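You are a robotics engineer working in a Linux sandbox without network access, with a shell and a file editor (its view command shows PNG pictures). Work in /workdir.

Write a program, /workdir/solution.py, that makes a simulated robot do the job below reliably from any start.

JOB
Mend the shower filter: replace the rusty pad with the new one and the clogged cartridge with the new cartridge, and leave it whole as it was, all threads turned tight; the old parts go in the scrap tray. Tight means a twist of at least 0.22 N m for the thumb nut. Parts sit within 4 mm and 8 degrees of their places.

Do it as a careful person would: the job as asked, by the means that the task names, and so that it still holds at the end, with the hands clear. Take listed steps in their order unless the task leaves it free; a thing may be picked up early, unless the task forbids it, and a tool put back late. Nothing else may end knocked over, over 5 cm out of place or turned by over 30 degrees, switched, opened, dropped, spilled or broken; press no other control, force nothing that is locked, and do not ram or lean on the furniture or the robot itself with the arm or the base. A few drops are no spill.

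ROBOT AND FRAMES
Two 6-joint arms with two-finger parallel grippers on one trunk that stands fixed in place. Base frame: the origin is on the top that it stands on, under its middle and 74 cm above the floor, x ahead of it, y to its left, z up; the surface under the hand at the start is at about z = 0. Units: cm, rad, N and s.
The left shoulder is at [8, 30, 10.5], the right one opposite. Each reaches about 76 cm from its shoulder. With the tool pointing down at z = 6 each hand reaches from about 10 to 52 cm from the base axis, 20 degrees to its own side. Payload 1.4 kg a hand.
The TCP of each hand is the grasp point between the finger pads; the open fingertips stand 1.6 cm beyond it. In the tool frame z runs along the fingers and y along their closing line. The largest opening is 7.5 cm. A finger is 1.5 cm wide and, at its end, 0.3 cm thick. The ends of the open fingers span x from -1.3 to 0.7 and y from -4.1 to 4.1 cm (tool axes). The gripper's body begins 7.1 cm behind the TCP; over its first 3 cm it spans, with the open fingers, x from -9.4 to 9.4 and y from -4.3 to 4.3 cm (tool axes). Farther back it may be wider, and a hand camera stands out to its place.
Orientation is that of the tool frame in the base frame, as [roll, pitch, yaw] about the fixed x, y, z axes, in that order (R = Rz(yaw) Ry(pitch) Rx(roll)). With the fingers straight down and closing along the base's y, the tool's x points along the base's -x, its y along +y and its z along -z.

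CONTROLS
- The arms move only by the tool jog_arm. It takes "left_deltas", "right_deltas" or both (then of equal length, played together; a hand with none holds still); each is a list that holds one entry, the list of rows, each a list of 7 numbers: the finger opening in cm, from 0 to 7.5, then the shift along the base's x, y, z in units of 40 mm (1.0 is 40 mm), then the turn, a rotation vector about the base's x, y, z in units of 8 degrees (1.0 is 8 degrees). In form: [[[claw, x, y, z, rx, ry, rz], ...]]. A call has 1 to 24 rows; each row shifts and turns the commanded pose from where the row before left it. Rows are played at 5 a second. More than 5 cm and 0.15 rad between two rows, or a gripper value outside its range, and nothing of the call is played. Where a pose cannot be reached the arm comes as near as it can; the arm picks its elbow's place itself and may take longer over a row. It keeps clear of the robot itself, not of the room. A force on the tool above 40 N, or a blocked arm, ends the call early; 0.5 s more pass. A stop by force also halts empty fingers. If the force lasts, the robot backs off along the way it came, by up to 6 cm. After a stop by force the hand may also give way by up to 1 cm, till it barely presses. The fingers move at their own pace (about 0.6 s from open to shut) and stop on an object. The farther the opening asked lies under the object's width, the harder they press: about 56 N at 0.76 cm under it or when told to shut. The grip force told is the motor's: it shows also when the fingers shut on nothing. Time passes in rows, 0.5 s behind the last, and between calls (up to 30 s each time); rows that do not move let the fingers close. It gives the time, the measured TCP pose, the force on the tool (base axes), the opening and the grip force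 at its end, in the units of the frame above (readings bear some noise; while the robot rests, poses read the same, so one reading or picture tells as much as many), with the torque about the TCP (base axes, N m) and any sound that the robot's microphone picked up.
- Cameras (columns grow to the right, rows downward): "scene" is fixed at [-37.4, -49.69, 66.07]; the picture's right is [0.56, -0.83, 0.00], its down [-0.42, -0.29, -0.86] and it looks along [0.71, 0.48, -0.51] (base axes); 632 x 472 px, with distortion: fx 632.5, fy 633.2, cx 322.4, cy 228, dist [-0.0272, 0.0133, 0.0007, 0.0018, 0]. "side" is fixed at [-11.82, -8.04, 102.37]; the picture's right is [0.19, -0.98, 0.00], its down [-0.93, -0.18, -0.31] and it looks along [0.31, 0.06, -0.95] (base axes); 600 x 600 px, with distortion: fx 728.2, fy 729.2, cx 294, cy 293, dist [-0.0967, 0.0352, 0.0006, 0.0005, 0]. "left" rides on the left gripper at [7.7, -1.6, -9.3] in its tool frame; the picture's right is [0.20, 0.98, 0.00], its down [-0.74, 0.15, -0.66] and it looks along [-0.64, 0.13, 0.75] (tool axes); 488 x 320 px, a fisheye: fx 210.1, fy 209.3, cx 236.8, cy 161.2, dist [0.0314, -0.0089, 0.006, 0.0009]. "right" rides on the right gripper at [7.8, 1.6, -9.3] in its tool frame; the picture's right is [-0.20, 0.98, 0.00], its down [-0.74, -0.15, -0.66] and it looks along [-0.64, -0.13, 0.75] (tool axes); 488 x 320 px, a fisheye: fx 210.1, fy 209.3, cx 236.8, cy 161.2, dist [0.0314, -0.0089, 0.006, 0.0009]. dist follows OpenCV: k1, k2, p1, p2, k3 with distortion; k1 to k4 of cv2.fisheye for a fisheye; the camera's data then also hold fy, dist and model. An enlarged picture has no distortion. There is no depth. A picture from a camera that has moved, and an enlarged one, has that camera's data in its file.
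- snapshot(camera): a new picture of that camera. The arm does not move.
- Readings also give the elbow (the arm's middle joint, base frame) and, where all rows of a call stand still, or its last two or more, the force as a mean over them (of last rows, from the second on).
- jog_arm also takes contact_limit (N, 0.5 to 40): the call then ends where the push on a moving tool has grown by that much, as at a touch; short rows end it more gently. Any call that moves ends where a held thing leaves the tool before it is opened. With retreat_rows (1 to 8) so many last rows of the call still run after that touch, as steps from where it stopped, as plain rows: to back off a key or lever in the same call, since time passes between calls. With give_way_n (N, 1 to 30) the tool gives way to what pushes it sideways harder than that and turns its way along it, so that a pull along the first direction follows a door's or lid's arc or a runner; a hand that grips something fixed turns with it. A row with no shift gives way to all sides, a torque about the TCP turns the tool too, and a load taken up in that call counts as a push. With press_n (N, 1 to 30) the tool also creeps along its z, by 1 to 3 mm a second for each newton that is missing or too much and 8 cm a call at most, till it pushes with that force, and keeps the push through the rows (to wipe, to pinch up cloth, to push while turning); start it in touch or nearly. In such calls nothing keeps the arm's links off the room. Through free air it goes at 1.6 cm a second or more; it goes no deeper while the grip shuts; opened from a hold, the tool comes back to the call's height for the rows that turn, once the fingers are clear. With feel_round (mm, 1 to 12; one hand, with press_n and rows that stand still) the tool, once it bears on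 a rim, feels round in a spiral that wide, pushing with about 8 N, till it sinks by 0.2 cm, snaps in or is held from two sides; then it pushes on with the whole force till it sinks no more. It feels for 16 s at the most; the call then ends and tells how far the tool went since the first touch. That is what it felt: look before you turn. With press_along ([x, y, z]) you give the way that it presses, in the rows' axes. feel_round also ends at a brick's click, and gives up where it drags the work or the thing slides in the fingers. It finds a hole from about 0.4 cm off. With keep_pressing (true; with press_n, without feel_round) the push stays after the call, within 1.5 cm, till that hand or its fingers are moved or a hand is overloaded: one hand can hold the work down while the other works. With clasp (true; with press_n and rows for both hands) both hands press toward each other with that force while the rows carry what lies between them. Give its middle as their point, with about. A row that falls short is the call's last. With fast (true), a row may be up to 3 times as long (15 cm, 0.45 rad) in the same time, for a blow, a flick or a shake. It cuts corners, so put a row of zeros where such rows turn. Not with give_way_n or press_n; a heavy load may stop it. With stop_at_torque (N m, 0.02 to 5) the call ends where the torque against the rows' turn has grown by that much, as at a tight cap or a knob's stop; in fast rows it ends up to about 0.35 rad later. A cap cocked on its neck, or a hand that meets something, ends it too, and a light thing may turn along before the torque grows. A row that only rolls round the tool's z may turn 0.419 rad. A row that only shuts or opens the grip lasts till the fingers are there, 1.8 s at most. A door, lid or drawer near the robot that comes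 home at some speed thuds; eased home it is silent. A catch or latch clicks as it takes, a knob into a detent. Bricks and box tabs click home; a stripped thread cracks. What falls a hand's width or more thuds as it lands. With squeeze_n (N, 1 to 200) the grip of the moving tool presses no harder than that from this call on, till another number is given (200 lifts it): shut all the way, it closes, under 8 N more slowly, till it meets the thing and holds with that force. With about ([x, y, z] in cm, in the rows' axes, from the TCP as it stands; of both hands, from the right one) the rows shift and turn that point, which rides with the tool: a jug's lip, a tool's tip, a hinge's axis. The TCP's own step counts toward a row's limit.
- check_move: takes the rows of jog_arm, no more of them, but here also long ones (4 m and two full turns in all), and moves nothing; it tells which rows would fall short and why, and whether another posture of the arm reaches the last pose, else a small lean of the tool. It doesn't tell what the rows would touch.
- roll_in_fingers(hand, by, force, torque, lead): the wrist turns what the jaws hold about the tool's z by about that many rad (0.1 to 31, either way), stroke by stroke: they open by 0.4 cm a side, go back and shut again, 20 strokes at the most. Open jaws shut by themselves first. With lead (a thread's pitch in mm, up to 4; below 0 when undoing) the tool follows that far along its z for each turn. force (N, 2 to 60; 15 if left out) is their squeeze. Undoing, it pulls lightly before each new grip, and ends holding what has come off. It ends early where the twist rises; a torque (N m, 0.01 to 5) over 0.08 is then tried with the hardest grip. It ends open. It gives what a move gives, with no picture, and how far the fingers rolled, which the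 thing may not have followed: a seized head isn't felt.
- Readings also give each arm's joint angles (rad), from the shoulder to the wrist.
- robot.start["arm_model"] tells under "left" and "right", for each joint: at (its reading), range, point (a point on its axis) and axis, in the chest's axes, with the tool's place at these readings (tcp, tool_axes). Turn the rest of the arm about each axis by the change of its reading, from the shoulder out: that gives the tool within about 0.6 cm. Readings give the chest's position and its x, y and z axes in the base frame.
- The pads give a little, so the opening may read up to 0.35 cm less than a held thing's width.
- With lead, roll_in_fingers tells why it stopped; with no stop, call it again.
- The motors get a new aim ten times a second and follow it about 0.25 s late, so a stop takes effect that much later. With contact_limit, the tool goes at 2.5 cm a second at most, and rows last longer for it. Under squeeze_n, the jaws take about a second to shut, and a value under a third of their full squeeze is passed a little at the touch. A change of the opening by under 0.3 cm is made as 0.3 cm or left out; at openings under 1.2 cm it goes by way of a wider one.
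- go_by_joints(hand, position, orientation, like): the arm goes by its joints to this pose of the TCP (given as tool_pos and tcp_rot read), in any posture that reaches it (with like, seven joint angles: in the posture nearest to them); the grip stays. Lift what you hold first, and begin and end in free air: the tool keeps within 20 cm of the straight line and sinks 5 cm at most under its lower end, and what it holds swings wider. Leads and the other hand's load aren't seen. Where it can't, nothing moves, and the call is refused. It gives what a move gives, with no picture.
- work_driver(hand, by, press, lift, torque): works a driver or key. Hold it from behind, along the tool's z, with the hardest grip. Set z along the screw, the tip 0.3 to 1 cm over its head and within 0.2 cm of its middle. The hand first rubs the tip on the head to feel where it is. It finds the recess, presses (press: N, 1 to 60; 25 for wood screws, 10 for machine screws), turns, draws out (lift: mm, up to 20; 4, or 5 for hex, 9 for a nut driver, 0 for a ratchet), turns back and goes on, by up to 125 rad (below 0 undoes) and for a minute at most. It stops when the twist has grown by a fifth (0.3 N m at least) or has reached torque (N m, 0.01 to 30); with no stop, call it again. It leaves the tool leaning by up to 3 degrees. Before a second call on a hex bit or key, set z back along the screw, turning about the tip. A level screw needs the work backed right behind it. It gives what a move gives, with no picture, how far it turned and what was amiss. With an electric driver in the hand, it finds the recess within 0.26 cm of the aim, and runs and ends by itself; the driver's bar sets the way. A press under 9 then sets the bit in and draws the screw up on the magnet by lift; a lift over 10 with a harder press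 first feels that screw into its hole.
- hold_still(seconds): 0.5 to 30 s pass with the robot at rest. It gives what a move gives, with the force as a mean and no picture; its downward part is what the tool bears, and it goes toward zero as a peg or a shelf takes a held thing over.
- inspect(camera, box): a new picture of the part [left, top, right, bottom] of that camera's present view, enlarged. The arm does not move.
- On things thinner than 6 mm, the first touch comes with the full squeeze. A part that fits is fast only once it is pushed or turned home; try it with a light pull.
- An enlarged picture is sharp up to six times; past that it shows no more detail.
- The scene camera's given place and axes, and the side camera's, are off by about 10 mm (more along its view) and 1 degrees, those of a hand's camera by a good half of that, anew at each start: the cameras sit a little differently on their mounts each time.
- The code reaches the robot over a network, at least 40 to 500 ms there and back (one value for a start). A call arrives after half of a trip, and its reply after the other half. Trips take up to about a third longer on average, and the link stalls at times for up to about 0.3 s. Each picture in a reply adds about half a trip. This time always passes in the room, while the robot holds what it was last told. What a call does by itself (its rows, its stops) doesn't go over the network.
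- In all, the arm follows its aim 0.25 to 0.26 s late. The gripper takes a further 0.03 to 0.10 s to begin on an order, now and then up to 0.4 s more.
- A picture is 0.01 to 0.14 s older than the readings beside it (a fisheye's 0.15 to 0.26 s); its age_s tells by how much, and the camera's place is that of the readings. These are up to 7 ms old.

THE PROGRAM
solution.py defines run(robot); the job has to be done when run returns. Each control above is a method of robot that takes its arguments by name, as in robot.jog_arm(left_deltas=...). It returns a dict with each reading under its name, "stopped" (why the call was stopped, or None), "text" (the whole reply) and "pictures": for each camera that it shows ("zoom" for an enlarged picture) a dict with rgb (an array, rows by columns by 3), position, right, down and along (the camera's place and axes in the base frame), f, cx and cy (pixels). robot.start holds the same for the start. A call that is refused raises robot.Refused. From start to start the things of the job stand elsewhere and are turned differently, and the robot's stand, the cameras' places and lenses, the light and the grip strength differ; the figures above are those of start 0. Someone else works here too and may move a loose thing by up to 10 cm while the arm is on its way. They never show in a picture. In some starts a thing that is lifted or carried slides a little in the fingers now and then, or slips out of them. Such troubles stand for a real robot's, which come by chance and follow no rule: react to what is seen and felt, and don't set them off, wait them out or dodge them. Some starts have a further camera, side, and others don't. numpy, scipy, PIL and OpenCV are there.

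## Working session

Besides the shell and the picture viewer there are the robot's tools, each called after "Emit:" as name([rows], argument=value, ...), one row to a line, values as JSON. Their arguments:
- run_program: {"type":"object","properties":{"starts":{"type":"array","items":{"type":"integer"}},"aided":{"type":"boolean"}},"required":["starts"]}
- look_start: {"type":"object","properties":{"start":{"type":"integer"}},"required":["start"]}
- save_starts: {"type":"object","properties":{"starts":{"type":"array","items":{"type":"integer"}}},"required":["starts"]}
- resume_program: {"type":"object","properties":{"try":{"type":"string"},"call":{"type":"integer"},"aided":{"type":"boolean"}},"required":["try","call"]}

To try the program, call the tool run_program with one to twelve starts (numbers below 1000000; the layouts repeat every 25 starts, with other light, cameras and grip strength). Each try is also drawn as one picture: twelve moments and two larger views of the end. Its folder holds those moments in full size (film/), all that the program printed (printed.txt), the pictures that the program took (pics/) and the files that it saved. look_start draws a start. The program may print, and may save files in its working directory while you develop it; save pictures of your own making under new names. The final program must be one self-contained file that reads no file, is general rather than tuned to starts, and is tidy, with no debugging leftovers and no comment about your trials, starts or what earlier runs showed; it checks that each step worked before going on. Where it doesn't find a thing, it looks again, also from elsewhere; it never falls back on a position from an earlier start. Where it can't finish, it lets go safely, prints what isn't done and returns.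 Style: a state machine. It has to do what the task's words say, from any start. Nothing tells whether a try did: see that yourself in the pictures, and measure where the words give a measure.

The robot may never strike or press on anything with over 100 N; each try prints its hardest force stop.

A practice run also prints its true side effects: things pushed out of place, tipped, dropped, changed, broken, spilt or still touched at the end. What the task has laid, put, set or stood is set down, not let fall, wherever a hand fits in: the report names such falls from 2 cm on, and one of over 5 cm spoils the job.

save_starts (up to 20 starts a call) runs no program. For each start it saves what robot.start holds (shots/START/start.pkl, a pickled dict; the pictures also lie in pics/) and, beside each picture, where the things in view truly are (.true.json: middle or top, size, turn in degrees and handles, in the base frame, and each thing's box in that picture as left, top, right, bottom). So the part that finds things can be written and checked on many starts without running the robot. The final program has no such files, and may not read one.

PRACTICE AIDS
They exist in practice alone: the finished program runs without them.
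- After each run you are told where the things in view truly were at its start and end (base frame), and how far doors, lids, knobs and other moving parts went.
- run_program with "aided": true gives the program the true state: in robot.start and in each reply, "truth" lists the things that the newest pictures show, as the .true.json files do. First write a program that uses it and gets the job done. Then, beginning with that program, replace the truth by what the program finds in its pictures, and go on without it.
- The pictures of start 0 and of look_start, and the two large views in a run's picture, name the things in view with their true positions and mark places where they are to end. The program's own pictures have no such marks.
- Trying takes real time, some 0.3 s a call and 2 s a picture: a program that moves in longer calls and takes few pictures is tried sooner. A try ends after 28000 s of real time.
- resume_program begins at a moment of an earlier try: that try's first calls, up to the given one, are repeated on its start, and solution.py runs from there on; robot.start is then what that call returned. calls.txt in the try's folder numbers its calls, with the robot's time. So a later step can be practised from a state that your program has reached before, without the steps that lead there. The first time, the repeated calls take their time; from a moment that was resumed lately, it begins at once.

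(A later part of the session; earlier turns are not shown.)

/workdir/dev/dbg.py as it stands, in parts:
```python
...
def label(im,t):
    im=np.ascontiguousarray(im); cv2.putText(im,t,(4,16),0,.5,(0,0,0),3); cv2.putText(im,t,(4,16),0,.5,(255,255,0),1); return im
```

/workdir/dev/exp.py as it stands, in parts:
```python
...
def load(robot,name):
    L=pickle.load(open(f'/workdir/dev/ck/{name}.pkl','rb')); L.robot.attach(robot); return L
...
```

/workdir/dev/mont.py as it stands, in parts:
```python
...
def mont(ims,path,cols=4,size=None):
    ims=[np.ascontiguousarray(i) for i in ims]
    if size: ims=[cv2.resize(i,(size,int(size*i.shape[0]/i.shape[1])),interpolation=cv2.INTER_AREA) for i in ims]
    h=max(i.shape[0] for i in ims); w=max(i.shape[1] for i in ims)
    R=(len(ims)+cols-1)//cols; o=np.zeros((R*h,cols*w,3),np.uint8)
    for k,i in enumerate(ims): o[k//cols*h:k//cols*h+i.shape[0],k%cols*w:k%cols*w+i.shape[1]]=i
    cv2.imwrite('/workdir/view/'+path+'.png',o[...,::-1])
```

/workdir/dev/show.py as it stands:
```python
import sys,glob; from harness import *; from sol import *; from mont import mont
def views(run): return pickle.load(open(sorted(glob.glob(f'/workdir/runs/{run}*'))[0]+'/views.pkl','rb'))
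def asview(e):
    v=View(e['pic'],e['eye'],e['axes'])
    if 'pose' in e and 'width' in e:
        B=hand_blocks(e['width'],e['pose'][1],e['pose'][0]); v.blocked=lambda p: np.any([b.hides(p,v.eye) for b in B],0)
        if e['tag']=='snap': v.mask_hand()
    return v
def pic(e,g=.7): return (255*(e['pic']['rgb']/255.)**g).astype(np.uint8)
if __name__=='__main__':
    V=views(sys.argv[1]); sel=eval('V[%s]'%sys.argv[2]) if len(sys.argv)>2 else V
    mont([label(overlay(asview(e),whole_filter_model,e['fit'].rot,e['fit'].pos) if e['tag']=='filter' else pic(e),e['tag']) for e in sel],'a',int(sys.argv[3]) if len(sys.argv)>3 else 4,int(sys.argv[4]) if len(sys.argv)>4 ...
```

```bash
cd /workdir/dev && cat > v2.py <<'E'
from show import *
ims=[]
for d in sorted(glob.glob('/workdir/runs/023_*')):
    V=[e for e in pickle.load(open(d+'/views.pkl','rb')) if e['tag']=='snap']
    for e in (V[2],V[8]): ims.append(label(e['pic']['rgb'].copy(),d[-7:]))
mont(ims,'a',4,380)
E
python3 v2.py
```

```text
(no output)
```

View /workdir/view/a.png

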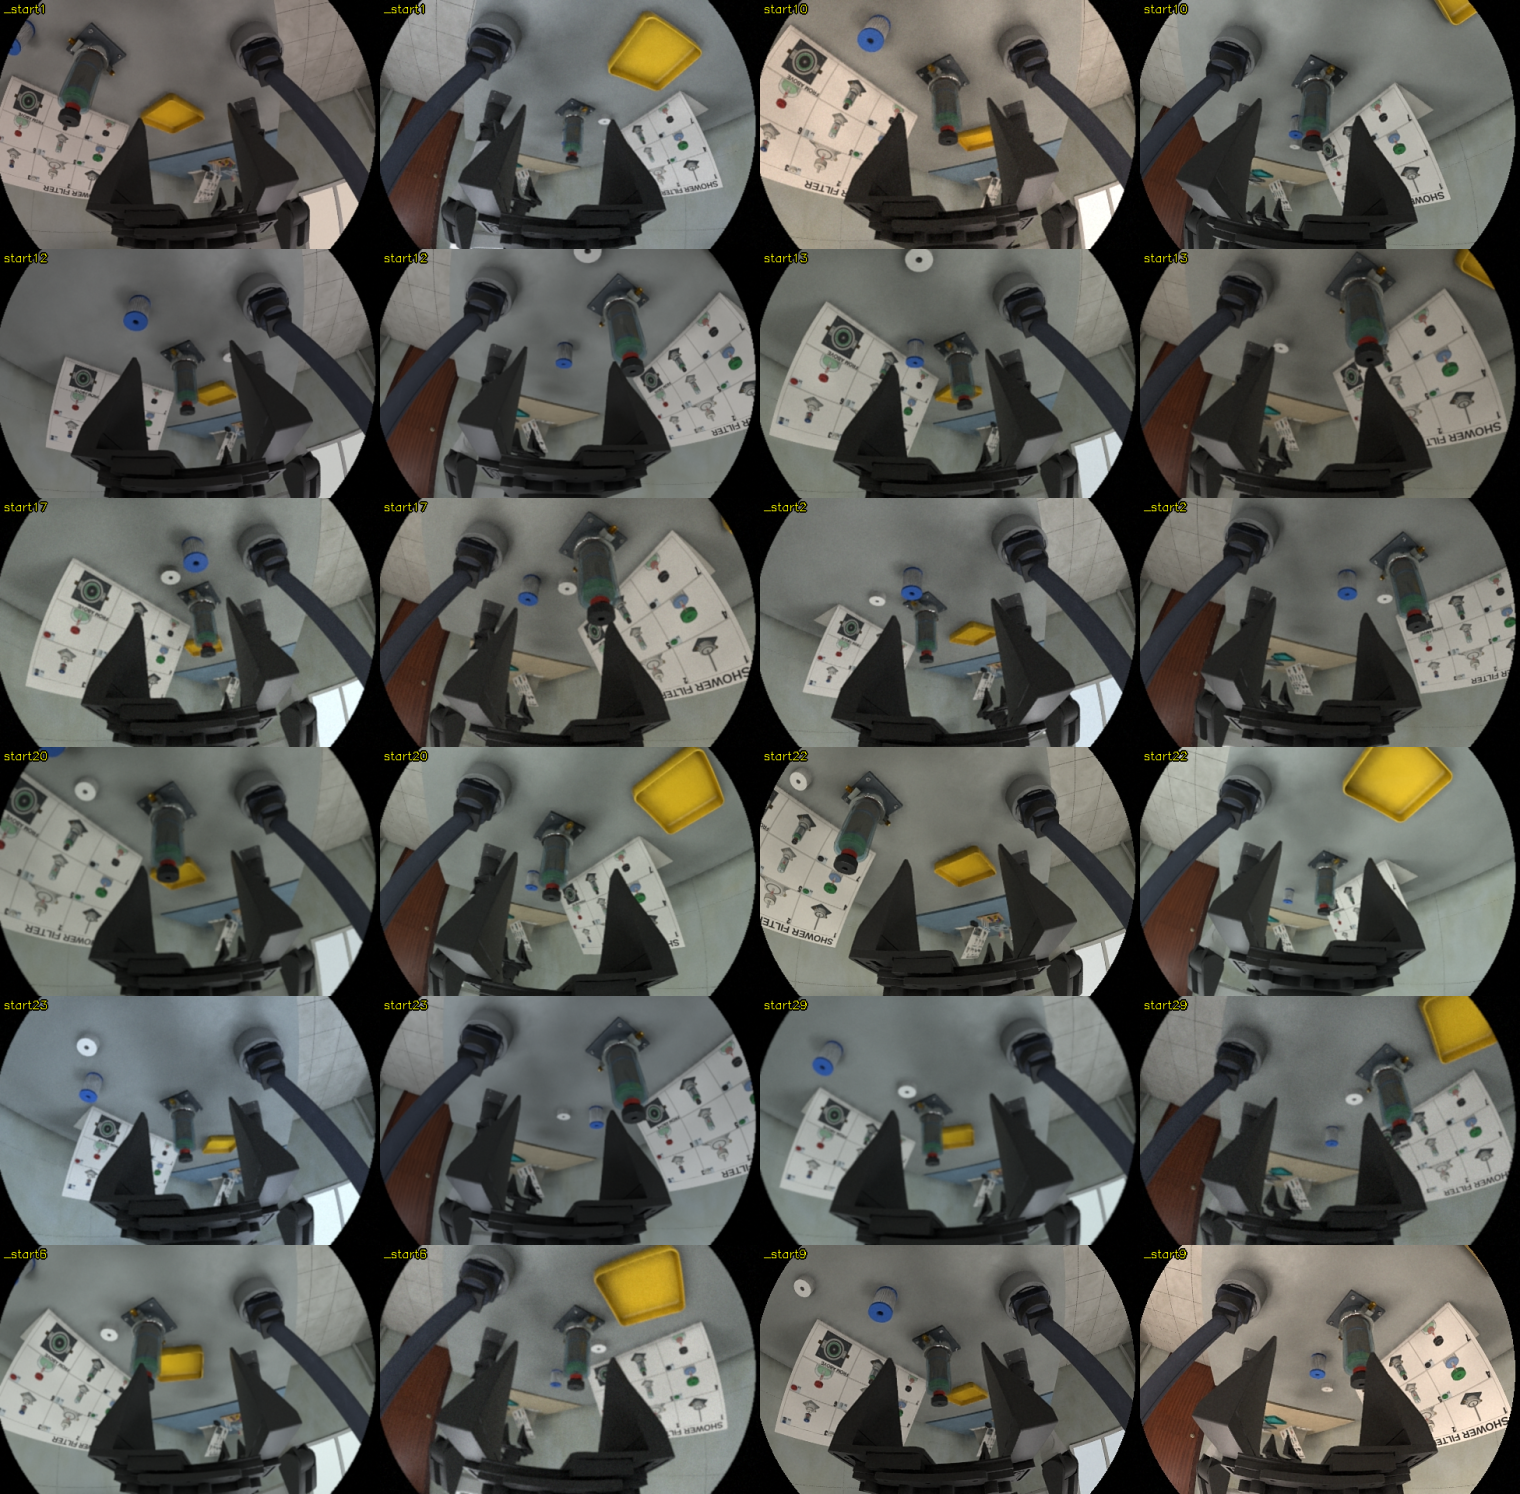

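```bash
cd /workdir/dev && wc -l src/*.py *.py && cat src/10_head.py src/20_kin.py
```

```text
    70 src/10_head.py
   131 src/20_kin.py
   296 src/30_cam.py
   118 src/40_models.py
    98 src/50_room.py
   250 src/60_arm.py
   307 src/65_bench.py
   134 src/70_plan.py
   291 src/80_job.py
     3 build.py
    11 dbg.py
    83 exp.py
    28 f1.py
    13 f2.py
    11 f3.py
    12 f4.py
     6 f5.py
    28 harness.py
    36 kin.py
    13 lay.py
    11 lay2.py
    54 lib0.py
    34 m1.py
     9 m2.py
    23 m3.py
     7 m4.py
    18 m5.py
    18 m6.py
    25 m7.py
     8 mont.py
     8 moves.py
    10 rect.py
    12 show.py
  1695 sol.py
    15 t1.py
    12 t10.py
     9 t11.py
    20 t2.py
    31 t3.py
    20 t4.py
    47 t5.py
    33 t6.py
    31 t7.py
    12 t8.py
    29 t9.py
   103 tracer.py
     8 truth.py
    12 v1.py
     6 v2.py
   128 vis.py
  4387 total
"""Mends the shower filter: strips the rod, scraps the old pad and cartridge, rebuilds it with the new ones.

All lengths are in cm. The joint readings are corrected by a model that is fitted to the hand cameras' views of
the filter; every part is found again just before it is taken, and measured in the fingers before it is threaded.
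"""
from dataclasses import dataclass

import cv2
import numpy as np
from scipy.sparse.csgraph import dijkstra
from scipy.spatial.transform import Rotation

UP = np.array([0.0, 0.0, 1.0])
deg = np.radians


class Trouble(Exception):
    """A step did not work."""


class Slipped(Trouble):
    """The held part has left the fingers."""


def turn(vector):
    vector = np.array(vector, float)
    return Rotation.from_rotvec(vector.reshape(-1, 3)).as_matrix().reshape(vector.shape + (3,))


def turn_of(matrix):
    return Rotation.from_matrix(matrix).as_rotvec()


def about_z(angle):
    return turn(np.multiply.outer(angle, UP))


def heading(vector):
    return np.arctan2(vector[..., 1], vector[..., 0])


def length(vector):
    return np.linalg.norm(vector, axis=-1)


def unit(vector):
    return vector / (length(vector)[..., None] + 1e-12)


def wrap(angle):
    return (angle + np.pi) % (2 * np.pi) - np.pi


def at_height(point, z):
    return np.array([point[0], point[1], z])


def apply(rot, vector):
    return (rot @ vector[..., None])[..., 0]


def inverse(rot):
    return np.swapaxes(rot, -1, -2)


def small_turn(rot):
    """The turn vector of a small rotation, quickly."""
    return 0.5 * (rot - inverse(rot))[..., [2, 0, 1], [1, 2, 0]]


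# ---------------------------------------------------------------- kinematics and their calibration

JOINTS = [0, 1, 3, 4, 5, 6]
DOWN = np.diag([-1.0, 1.0, -1.0])


def tool_rot(yaw, tilt, lean=0.0):
    """The fingers point down; a negative tilt swings them away from the camera's side, lean swings them sideways."""
    return about_z(yaw) @ DOWN @ turn(np.multiply.outer(tilt, [0, 1, 0])) @ turn(np.multiply.outer(lean, [1, 0, 0]))


class Chain:
    """An arm's six joints, as the robot's own model has them."""

    def __init__(self, start, side):
        model, chest, axes = start["arm_model"][side], np.array(start["chest position"]), np.array(start["chest axes"])
        self.zero = np.array(model["at"])[JOINTS]
        self.low, self.high = np.array(model["range"])[JOINTS].T + [[0.035], [-0.035]]
        self.points = np.array(model["point"])[JOINTS] @ axes + chest
        self.axes = unit(np.array(model["axis"])[JOINTS] @ axes)
        self.crossing = np.cross(np.eye(3), self.axes[:, None])
        self.tcp = np.array(model["tcp"]) @ axes + chest
        self.tool = Rotation.from_matrix((np.array(model["tool_axes"]) @ axes).T).as_matrix()

    def walk(self, q):
        """The tool's position and rotation, and the joints' points and axes."""
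        rot, shift = np.broadcast_to(np.eye(3), q.shape[:-1] + (3, 3)), np.zeros(q.shape[:-1] + (3,))
        points, axes = [], []
        for j, crossing in enumerate(self.crossing):
            points.append(rot @ self.points[j] + shift)
            axes.append(rot @ self.axes[j])
            angle = (q[..., j] - self.zero[j])[..., None, None]
            rot = rot @ (np.eye(3) + np.sin(angle) * crossing + (1 - np.cos(angle)) * (crossing @ crossing))
            shift = points[-1] - rot @ self.points[j]
        return rot @ self.tcp + shift, rot @ self.tool, np.stack(points, -2), np.stack(axes, -2)

    def margin(self, q):
        return np.minimum(q - self.low, self.high - q).min(-1)


def solve_joints(walk, pos, rot, q):
    """The joint angles near q at which walk gives these poses, and whether it does."""
    for _ in range(16):
        at, facing, points, axes = walk(q)
        miss = np.concatenate([pos - at, 20 * small_turn(rot @ inverse(facing))], -1)
        if np.abs(miss).max() < 2e-3:
            break
        slopes = np.concatenate([np.cross(axes, at[..., None, :] - points), 20 * axes], -1)
        step = np.linalg.solve(slopes @ inverse(slopes) + 0.1 * np.eye(6), slopes @ miss[..., None])[..., 0]
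        q = q + step / np.maximum(1, np.abs(step).max(-1, keepdims=True) / 0.35)
    return q, (np.abs(miss).max(-1) < 0.02) & ((rot * facing).sum((-1, -2)) > 2)


@dataclass
class Sighting:
    """The pose of the filter, or of the arm's own fingers, in a hand camera's frame."""
    q: np.ndarray
    slack: np.ndarray
    rot: np.ndarray
    pos: np.ndarray
    weight: np.ndarray
    of_fingers: bool


class Calibration:
    """Where tool and hand camera truly are at given joint readings.

    Its values are the camera's turn and shift on its mount, the shift of the arm's foot, and for each joint its
    offset, its backlash and the two parts of its encoder's wobble.
    """
    SPREAD = np.repeat([0.008, 0.5, 0.9, 0.045, 0.045, 0.003, 0.003] + [0.012] * 4, 3)

    def __init__(self, chain, eye, axes):
        self.chain, self.eye, self.axes = chain, eye, axes
        self.values, self.sightings = np.zeros(len(self.SPREAD)), []

    def walk(self, q, slack=0.0, values=None):
        values = self.values if values is None else values
        foot, offset, backlash, sine, cosine = np.split(values, [6, 9, 15, 21, 27], -1)[1:]
        pos, rot, points, axes = self.chain.walk(q + offset + backlash * slack + sine * np.sin(q) + cosine * np.cos(q))
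        return pos + foot, rot, points + foot[..., None, :], axes

    def count(self):
        return sum(not sighting.of_fingers for sighting in self.sightings)

    def mount(self, values=None):
        """The camera's place and axes in the tool's frame."""
        values = self.values if values is None else values
        return self.eye + values[..., 3:6], self.axes @ turn(-values[..., :3])

    def misses(self, sighting, values, site):
        """How far a sighting lies from what these values and the filter's site (x, y, yaw) foretell."""
        eye, axes = self.mount(values)
        if sighting.of_fingers:
            rot, pos = axes, apply(axes, -eye)
        else:
            at, facing = self.walk(sighting.q, sighting.slack, values)[:2]
            axes = axes @ inverse(facing)
            rot, pos = axes @ about_z(site[..., 2]), apply(axes, site * [1, 1, 0] - at - apply(facing, eye))
        return np.concatenate([small_turn(rot @ sighting.rot.T), pos - sighting.pos], -1)

    def add(self, q, slack, view, fit, of_fingers=False):
        both, pos = np.kron(np.eye(2), view.axes), view.axes @ (fit.pos - view.eye)
        information = both @ fit.information @ both.T
        lever = np.block([[np.eye(3), np.zeros((3, 3))], [np.cross(pos, np.eye(3)), np.eye(3)]])
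        floor = lever @ np.diag(np.repeat([0.001, 0.03], 3) ** 2) @ lever.T
        weight = information @ np.linalg.inv(np.eye(6) + floor @ information)
        self.sightings.append(Sighting(q, slack, view.axes @ fit.rot, pos, weight, of_fingers))


def calibrate(calibrations, site, site_spread):
    """Fits the arms' values, and the filter's site within its spread, to all sightings; returns the site."""
    spread = np.concatenate([site_spread, *[c.SPREAD for c in calibrations]])
    state = np.concatenate([np.zeros(3), *[c.values for c in calibrations]]) / spread
    trials = np.vstack([np.zeros(len(state)), 1e-3 * np.eye(len(state))])
    for step in range(7):
        information, pull = np.eye(len(state)), state.copy()
        values = (state + trials) * spread
        for calibration, own in zip(calibrations, np.split(values[:, 3:], len(calibrations), 1)):
            for sighting in calibration.sightings:
                misses = calibration.misses(sighting, own, site + values[:, :3])
                slopes = (misses[1:] - misses[0]) * 1e3
                doubt = 1 + misses[0] @ sighting.weight @ misses[0] / 25 * (step > 1)
                information += slopes @ sighting.weight @ slopes.T / doubt
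                pull += slopes @ sighting.weight @ misses[0] / doubt
        state = state - np.linalg.solve(information, pull)
    for calibration, own in zip(calibrations, np.split((state * spread)[3:], len(calibrations))):
        calibration.values = own
    return site + (state * spread)[:3]
```

```bash
cd /workdir/dev && cat src/30_cam.py src/40_models.py
```

```text
# ---------------------------------------------------------------- pictures

# Weights of red, green and blue in which a thing stands out from its background.
CHANNELS = {"dark": [-1 / 3] * 3, "bright": [1 / 3] * 3, "red": [1, -0.5, -0.5], "green": [-0.7, 1, -0.3],
            "blue": [-0.7, -0.3, 1], "slate": [-0.7, -0.3, 0.3], "yellow": [0.5, 0.5, -1], "rust": [1, 0, -1],
            "tint": [-1, 0.3, 0.7]}


class View:
    """A picture with its lens and its camera's place; the rows of axes are right, down and along."""

    def __init__(self, picture, eye=None, axes=None, gain=1.0):
        self.lens = picture
        self.rgb = picture["rgb"].astype(np.float32) * np.float32(gain)
        self.eye = np.array(picture["position"], float) if eye is None else eye
        self.axes = np.array([picture[k] for k in ("right", "down", "along")]) if axes is None else axes
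        self.f = picture["f"]
        self.blocked = lambda points: np.zeros(points.shape[:-1], bool)
        self.clear = np.ones(self.rgb.shape[:2], np.uint8)
        self._channels = {}
        if picture.get("model") == "fisheye":
            rows, columns = self.clear.shape
            self.clear = cv2.circle(0 * self.clear, (columns // 2, rows // 2), int(0.48 * columns), 1, -1)

    def project(self, points):
        lens, d = self.lens, (points - self.eye) @ self.axes.T
        if lens.get("model") == "fisheye":
            r = np.hypot(d[..., 0], d[..., 1]) + 1e-9
            a = np.arctan2(r, d[..., 2])
            scale = a * np.polyval([*lens["dist"][::-1], 1], np.minimum(a, 1.5) ** 2) / r
            x, y = d[..., 0] * scale, d[..., 1] * scale
        else:
            depth = np.maximum(d[..., 2], 0.01)
            x, y = d[..., 0] / depth, d[..., 1] / depth
            if "dist" in lens:
                k1, k2, p1, p2, k3 = lens["dist"]
                r2 = np.minimum(x * x + y * y, 1.0)
                g = 1 + k1 * r2 + k2 * r2 ** 2 + k3 * r2 ** 3
                x, y = x * g + 2 * p1 * x * y + p2 * (r2 + 2 * x * x), y * g + p1 * (r2 + 2 * y * y) + 2 * p2 * x * y
        return np.stack([lens["cx"] + self.f * x, lens["cy"] + lens.get("fy", self.f) * y], -1)

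    def shows(self, pixels, border=3):
        last = np.array(self.clear.shape[::-1]) - 1
        cells = np.clip(pixels, 0, last).astype(int)
        return ((pixels > border) & (pixels < last - border)).all(-1) & (self.clear[cells[..., 1], cells[..., 0]] > 0)

    def mask_hand(self):
        """Leaves out the pixels in which the hand hides what lies far off."""
        across, down = np.mgrid[-1.3:1.3:0.01, -0.5:1:0.01]
        rays = np.stack([np.sin(across) * np.cos(down), np.sin(down), np.cos(across) * np.cos(down)], -1)
        points = self.eye + 50 * rays @ self.axes
        for pixel in self.project(points[self.blocked(points)]).astype(int).tolist():
            cv2.circle(self.clear, pixel, 5, 0, -1)
        return self

    def channel(self, name, blur=0.9):
        if (name, blur) not in self._channels:
            image = self.rgb if name == "any" else self.rgb @ np.array(CHANNELS[name], np.float32)
            if name == "tint":
                image *= 150 / (self.rgb.mean(-1) + 25)
            self._channels[name, blur] = cv2.GaussianBlur(image, (0, 0), blur)
        return self._channels[name, blur]

    def sample(self, name, pixels, blur=0.9):
        flat = pixels.reshape(-1, 2).astype(np.float32)
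        grid = np.resize(flat, (-(-len(flat) // 1024), 1024, 2))
        values = cv2.remap(self.channel(name, blur), grid, None, cv2.INTER_LINEAR, borderMode=cv2.BORDER_REPLICATE)
        return values.reshape(-1, *values.shape[2:])[:len(flat)].reshape(pixels.shape[:-1] + values.shape[2:])

    def table_gain(self):
        """The gains that turn the table's colour into a middle grey."""
        pixels = self.project(np.mgrid[0:45, -45:45, 0:1].reshape(3, -1).T.astype(float))
        return 105.0 / np.median(self.sample("any", pixels[self.shows(pixels)]), axis=0)


@dataclass
class Edges:
    """Points on a model's edges with their directions; the model's side is the higher one in the channel."""
    points: np.ndarray
    along: np.ndarray
    outward: np.ndarray
    channel: str
    weight: float = 1.0

    def only(self, mask):
        return Edges(self.points[mask], self.along[mask], self.outward[mask], self.channel, self.weight)

    def clear_of(self, eye, cylinders):
        """Without the points that lie behind upright cylinders (radius, bottom, top) on the model's axis."""
        seen = np.ones(len(self.points), bool)
        for cylinder in cylinders:
            seen &= ~behind_cylinder(self.points, eye, *cylinder)
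        return self.only(seen)

    def in_view(self, view, rot, pos):
        """The points' pixels, and there the edge's direction and its outward normal."""
        world = self.points @ rot.T + pos
        pixels = view.project(world)
        along = unit(view.project(world + 0.01 * self.along @ rot.T) - pixels)
        normal = along[:, ::-1] * [1, -1]
        outward = view.project(world + 0.01 * self.outward @ rot.T) - pixels
        return pixels, along, normal * np.sign((outward * normal).sum(1))[:, None]


def joined(pieces, channel, weight=1.0):
    return Edges(*(np.vstack(column) for column in zip(*pieces)), channel, weight)


def line(start, end, outward, count, inset=0.1):
    start, end = np.array(start, float), np.array(end, float)
    points = start + np.linspace(inset, 1 - inset, count)[:, None] * (end - start)
    return points, np.tile(unit(end - start), (count, 1)), np.tile(np.array(outward, float), (count, 1))


def circle(radius, z, count, sense=1):
    a = (np.arange(count) + 0.5) * 2 * np.pi / count
    radial = np.c_[np.cos(a), np.sin(a), 0 * a]
    return radius * radial + z * UP, np.cross(UP, radial), sense * radial


def behind_cylinder(points, eye, radius, bottom, top):
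    ray = eye - points
    rise = np.where(np.abs(ray[..., 2]) < 1e-9, 1e-9, ray[..., 2])
    a, b = (bottom - points[..., 2]) / rise, (top - points[..., 2]) / rise
    first, last = np.maximum(np.minimum(a, b), 0), np.minimum(np.maximum(a, b), 1)
    nearest = -(points[..., :2] * ray[..., :2]).sum(-1) / ((ray[..., :2] ** 2).sum(-1) + 1e-9)
    nearest = np.clip(nearest, first, np.maximum(first, last))
    return (last > first) & (length(points[..., :2] + nearest[..., None] * ray[..., :2]) < radius)


def outline(profile, eye, count=48, sides=5):
    """The silhouette of a convex solid of revolution with the profile (radius, z), as pieces of edges."""
    profile = np.array(profile, float)
    radial, along, _ = circle(1.0, 0.0, count)
    corners = radial[:, None] * profile[None, :, :1] + UP * profile[None, :, 1:]
    sight = np.arctan2(eye[2] - corners[..., 2], ((eye - corners) * radial[:, None]).sum(-1))
    sight = wrap(sight - sight[:, :1]) + sight[:, :1]
    pieces, each = [], np.arange(count)
    for corner, sense in ((sight.argmax(1), -1), (sight.argmin(1), 1)):
        slope = sight[each, corner] + sense * np.pi / 2
        outward = radial * np.cos(slope)[:, None] + UP * np.sin(slope)[:, None]
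        points = corners[each, corner]
        good = (np.cos(slope) > 0.02) & (np.abs(np.sin(slope)) > 0.03)
        good &= ((points - UP * profile[:, 1].mean()) * outward).sum(1) > 0
        pieces.append((points[good], along[good], outward[good]))
    radius = profile[:, 0].max()
    wall = profile[profile[:, 0] == radius, 1]
    if sides and length(eye[:2]) > 1.2 * radius:
        for sense in (-1, 1):
            outward = about_z(heading(eye) + sense * np.arccos(radius / length(eye[:2])))[:, 0]
            foot = radius * outward
            pieces.append(line(foot + wall.min() * UP, foot + wall.max() * UP, outward, sides, 0.5 / sides))
    return pieces


def edge_candidates(view, edges, pixels, along, normal, reach):
    """Offsets along the normals and strengths of the four best steps in the picture near each pixel."""
    steps = np.arange(-reach - 1, reach + 1.01, 0.5)
    strip = (pixels[:, None, None] + steps[:, None, None] * normal[:, None, None]
             + 1.2 * np.arange(-2, 3)[:, None] * along[:, None, None])
    values = view.sample(edges.channel, strip).mean(2)
    drop = values[:, :-2] - values[:, 2:]
    if edges.channel == "any":
        drop = np.sqrt((drop ** 2).mean(-1))
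    before, here, after = drop[:, :-2], drop[:, 1:-1], drop[:, 2:]
    peaks = np.where((here >= before) & (here > after), np.maximum(here, 0), 0)
    best = np.arange(len(pixels))[:, None], np.argsort(-peaks, 1)[:, :4]
    between = (before - after)[best] / np.minimum((before - 2 * here + after)[best], -1e-6)
    return steps[2:-2][best[1]] + 0.25 * np.clip(between, -1, 1), peaks[best]


@dataclass
class Fit:
    """A model's pose, the information on its (turn, shift), and the shares of its edges that were found."""
    rot: np.ndarray
    pos: np.ndarray
    information: np.ndarray
    score: float = 0.0
    shares: tuple = ()
    count: int = 0

    def doubt(self):
        """How loosely the picture fixes the place of a thing that stands on the table."""
        return np.sqrt(np.trace(np.linalg.inv(self.information[2:5, 2:5] + 1e-3 * np.eye(3))[1:, 1:]))


def fit_edges(view, model, rot, pos, spread, reaches=(10, 5, 3), about=None):
    """Pulls the model's edges onto the picture's; spread is the pose's uncertainty (turn, shift) about a pose."""
    prior_rot, prior_pos = about or (rot, pos)
    prior = np.diag(np.array(spread, float) ** -2) if np.ndim(spread) == 1 else np.linalg.inv(spread)
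    for reach in reaches:
        groups = []
        for edges in model(rot.T @ (view.eye - pos)):
            world = edges.points @ rot.T + pos
            edges = edges.only(view.shows(view.project(world), 4) & ~view.blocked(world))
            if len(edges.points):
                pixels, along, normal = edges.in_view(view, rot, pos)
                groups.append((edges, pixels, normal, *edge_candidates(view, edges, pixels, along, normal, reach)))
            else:
                groups.append(None)
        if not any(groups):
            return Fit(rot, pos, np.zeros((6, 6)))
        for width in (0.5 * reach, 0.35 * reach, 0.25 * reach, max(0.7, 0.18 * reach)):
            information, pull, found = np.zeros((6, 6)), np.zeros(6), []
            for edges, pixels, normal, offsets, strengths in filter(None, groups):
                arms = edges.points @ rot.T
                now = view.project(arms + pos)
                slopes = ((view.project(arms + pos + 1e-3 * np.eye(3)[:, None]) - now) * normal).sum(-1).T * 1e3
                slopes = np.c_[np.cross(arms, slopes), slopes]
                misses = offsets - ((now - pixels) * normal).sum(1)[:, None]
                belief = strengths ** 2 / (strengths ** 2 + 2.5 ** 2) * np.exp(-0.5 * (misses / width) ** 2)
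                belief *= np.sqrt(strengths / (strengths.max(1, keepdims=True) + 1e-6))
                belief /= belief.sum(1, keepdims=True) + 0.15
                weight = edges.weight / (2 * max(width, 1.0)) ** 2
                information += weight * slopes.T @ (slopes * belief.sum(1)[:, None])
                pull += weight * slopes.T @ (belief * misses).sum(1)
                found.append(belief.sum(1) > 0.5)
            away = np.r_[turn_of(rot @ prior_rot.T), pos - prior_pos]
            step = np.linalg.solve(information + prior, pull - prior @ away)
            rot, pos = turn(step[:3]) @ rot, pos + step[3:]
    shares, hits = iter([hit.mean() for hit in found]), np.concatenate(found)
    return Fit(rot, pos, information, hits.mean(), tuple(next(shares) if g else np.nan for g in groups), len(hits))


def contrast(view, model, rots, places, eye, grain):
    """How well the model, as seen from eye in its own frame, stands out at each of many poses (0 to 1)."""
    blur = round(float(np.clip(0.6 * grain * view.f / np.median(length(places - view.eye)), 0.7, 12)), 1)
    total, weights = np.zeros(len(places)), 0.0
    for edges in model(eye):
        if not len(edges.points):
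            continue
        inner, outer = (np.einsum("nij,kj->nki", rots, edges.points + s * grain * edges.outward) + places[:, None]
                        for s in (-1, 1))
        pixels = view.project(inner), view.project(outer)
        step = view.sample(edges.channel, pixels[0], blur) - view.sample(edges.channel, pixels[1], blur)
        if edges.channel == "any":
            step = np.abs(step).mean(-1)
        seen = view.shows(pixels[0]) & view.shows(pixels[1])
        if len(places) < 1000:
            seen &= ~view.blocked(inner)
        total += edges.weight * (seen * step / (np.abs(step) + 10)).sum(1)
        weights += edges.weight * len(edges.points)
    return total / weights


def slide(view, model, rot, pos, span, deep=0.0, frame=None):
    """The position where the model stands out best, within span along two axes of a frame and deep along its third,
    which is the line of sight unless told otherwise."""
    if frame is None:
        sight = unit(pos - view.eye)
        across = unit(np.cross(sight, view.axes[1]))
        frame = np.array([across, np.cross(sight, across), sight])
    while True:
        grain = span / 8
        offsets = np.stack(np.meshgrid(*[np.linspace(-span, span, 17)] * 2, np.unique([-deep, 0, deep])), -1)
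        places = pos + offsets.reshape(-1, 3) @ frame
        rots = np.broadcast_to(rot, (len(places), 3, 3))
        pos = places[contrast(view, model, rots, places, rot.T @ (view.eye - pos), grain).argmax()]
        if grain < 0.12:
            return pos
        span, deep = 2.5 * grain, deep / 2


def scan(view, model, centre, span, grain, yaws=None, count=3, apart=3.0):
    """The best places (score, position, yaw) of a model on the table; a round one is given no yaws."""
    axes = [np.arange(c - s, c + s + 1e-6, grain) for c, s in zip(centre[:2], np.broadcast_to(span, 2))]
    places = np.stack(np.meshgrid(*axes, [centre[2]]), -1).reshape(-1, 3)
    if yaws is None:
        places = places[view.shows(view.project(places + UP), -20)]
    if not len(places):
        return []
    if yaws is None:
        places = places[np.argsort(length(places - view.eye))]
        angles, scores = heading(view.eye - places), []
        for band in np.array_split(np.arange(len(places)), len(places) // 1500 + 1):
            sight = view.eye - places[band[len(band) // 2]]
            eye = about_z(-heading(sight)) @ sight
            scores.append(contrast(view, model, about_z(angles[band]), places[band], eye, grain))
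        scores = np.concatenate(scores)
    else:
        table = [contrast(view, model, np.broadcast_to(about_z(yaw), (len(places), 3, 3)), places,
                          about_z(-yaw) @ (view.eye - np.median(places, axis=0)), grain) for yaw in yaws]
        scores, angles = np.max(table, 0), np.array(yaws)[np.argmax(table, 0)]
    best = []
    for _ in range(count):
        i = scores.argmax()
        if scores[i] > 0.15:
            best.append((scores[i], places[i], angles[i]))
        scores = np.where(length(places - places[i]) < apart, -1, scores)
    return best


def in_pixels(view, pos, *sizes):
    return [max(3, round(size * view.f / length(pos - view.eye))) for size in sizes]


# ---------------------------------------------------------------- what the things look like

def puck(radius, bottom, top, chamfer=0.07):
    return [(radius - chamfer, bottom), (radius, bottom + chamfer), (radius, top - chamfer), (radius - chamfer, top)]


def plate_edges(eye, cylinders, count=20):
    pieces, bevel = [], 0.12
    for outward, half, side in (((1, 0, 0), 4.5, 5.0), ((-1, 0, 0), 4.5, 5.0),
                                ((0, 1, 0), 5.0, 4.5), ((0, -1, 0), 5.0, 4.5)):
        outward = np.array(outward, float)
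        corner = outward * (half - bevel) + UP * (bevel if eye @ outward > half else 0.6 - bevel)
        along = np.cross(UP, outward)
        normal = unit(np.cross(along, eye - corner))
        middle = corner + bevel * normal
        pieces.append(line(middle - side * along, middle + side * along, normal, count, 0.05))
    edges = joined(pieces, "slate").clear_of(eye, [(3.75, 0.6, 4.1), *cylinders])
    under_ports = np.abs(edges.points[:, 0] + (eye[0] - edges.points[:, 0]) * 2.0 / eye[2]) < 1.6
    return edges.only(~under_ports)


def crown_model(eye):
    """The round upper end of the whole filter: nut, ring and disc."""
    nut, ring = (1.85, 15.55, 17.0), (1.35, 14.2, 15.1)
    return [joined(outline(puck(1.77, 15.6, 16.9, 0.1), eye, 20, 2), "dark"),
            joined(outline(puck(1.3, 14.2, 15.1), eye, 20, 2), "red").clear_of(eye, [nut]),
            joined(outline(puck(2.25, 12.0, 13.2), eye, 20, 2), "green").clear_of(eye, [nut, ring])]


def whole_filter_model(eye):
    nut = (1.85, 15.55, 17.0)
    return [plate_edges(eye, [(3.0, 4.0, 14.2), nut]),
            joined(outline(puck(1.77, 15.6, 16.9, 0.1), eye, 48, 4), "dark", 0.5).clear_of(eye, []),
            joined(outline(puck(1.3, 14.2, 15.1), eye, 48, 4), "red").clear_of(eye, [nut])]


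def tray_model(eye):
    pieces = []
    for quarter in range(4):
        outward, along = about_z(quarter * np.pi / 2).T[:2]
        facing = eye @ outward > 7.5
        middle = outward * (7.3 if facing else 7.5) + UP * (0.2 if facing else 2.9)
        pieces.append(line(middle - 7 * along, middle + 7 * along, unit(np.cross(along, eye - middle)), 8))
    return [joined(pieces, "yellow")]


def leaflet_model(eye):
    """The leaflet's printed face; its own x points away from the reader."""
    a, b, c, d = (-9.65, 21, 0.1), (-9.65, -21, 0.1), (5.5, -21, 26.5), (5.5, 21, 26.5)
    return [joined([line(a, b, (-0.5, 0, -0.87), 14, 0.03), line(b, c, (0, -1, 0), 10, 0.04),
                    line(c, d, (0.5, 0, 0.87), 14, 0.03), line(d, a, (0, 1, 0), 10, 0.04)], "bright")]


def finger_model(width):
    pieces = []
    for s in (-1, 1):
        def at(x, y, z):
            return x, s * (width / 2 + y), z
        front, back, outer = at(0.514, 0.06, 1.63), at(-0.77, 0.06, 1.6), at(0.514, 0.33, 1.57)
        bend = at(0.514, 0.816, -1.125)
        pieces += [line(front, back, (0, -s, 0.3), 5), line(back, at(-3.39, 0.133, -1.5), (0, -s, 0), 14),
                   line(outer, bend, (0, s, 0), 12), line(bend, at(0.514, 2.22, -4.5), (0, s, 0), 12),
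                   line(at(0.514, 0.09, 1.57), at(0.514, 0.3, 1.57), (0.3, 0, 1), 4)]
    edges = joined(pieces, "dark")
    return lambda eye: [edges]


def rim(radius, z, eye, count, near, sense=1):
    """The half of a circle that is near the eye, or far from it."""
    points, along, outward = circle(radius, z, count, sense)
    facing = points[:, :2] @ unit(eye[:2]) / radius
    keep = facing > 0.2 if near else facing < -0.2
    return points[keep], along[keep], outward[keep]


def hole(radius, z, eye, count, channel="bright", weight=0.5):
    """A bore's mouth, which shows only from its own side."""
    edges = joined([circle(radius, z, count // 3, -1)], channel, weight)
    return edges.only(np.full(len(edges.points), eye[2] > z + 0.2 * length(eye[:2])))


def nut_model(eye, count=48):
    return [joined(outline(puck(1.77, 0.5, 1.8, 0.1), eye, count, count // 12), "dark"),
            hole(0.42, 1.75, eye, count, weight=1.0)]


def ring_model(eye, count=48):
    return [joined(outline(puck(1.3, 0, 0.9), eye, count, count // 12), "red"), hole(0.5, 0.87, eye, count, "any")]


def disc_model(eye, count=48):
    return [joined(outline(puck(2.21, 0, 1.2), eye, count, count // 12), "green"), hole(0.5, 1.17, eye, count)]


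def bell_model(eye, count=48):
    top = joined(outline(puck(2.55, 0, 10.15), eye, count, 0), "tint")
    return [joined([rim(2.92, 0, eye, count, True), rim(2.5, 0, eye, count, False, -1)], "tint"),
            top.only(top.points[:, 2] > 5)]


def cartridge_model(eye, count=48):
    foot = joined(outline(puck(2.2, 0, 0.5), eye, count, 1), "blue")
    return [joined(outline(puck(2.2, 5.5, 6.0), eye, count, 1), "blue"), hole(0.5, 5.97, eye, count),
            foot.clear_of(eye, [(2.05, 0.5, 5.5), (2.25, 5.5, 6.0)])]


def new_pad_model(eye, count=48):
    return [joined([circle(2.13, 1.97, count)], "bright"), hole(0.5, 1.97, eye, count, weight=1.0)]


def rusty_pad_model(eye, count=48):
    return [joined(outline(puck(2.15, 0, 2), eye, count, count // 12), "any"), hole(0.5, 1.97, eye, count, weight=1.0)]


def squashed(model, scale):
    return lambda eye: [Edges(e.points * scale, e.along * scale, e.outward, e.channel, e.weight) for e in model(eye)]
```

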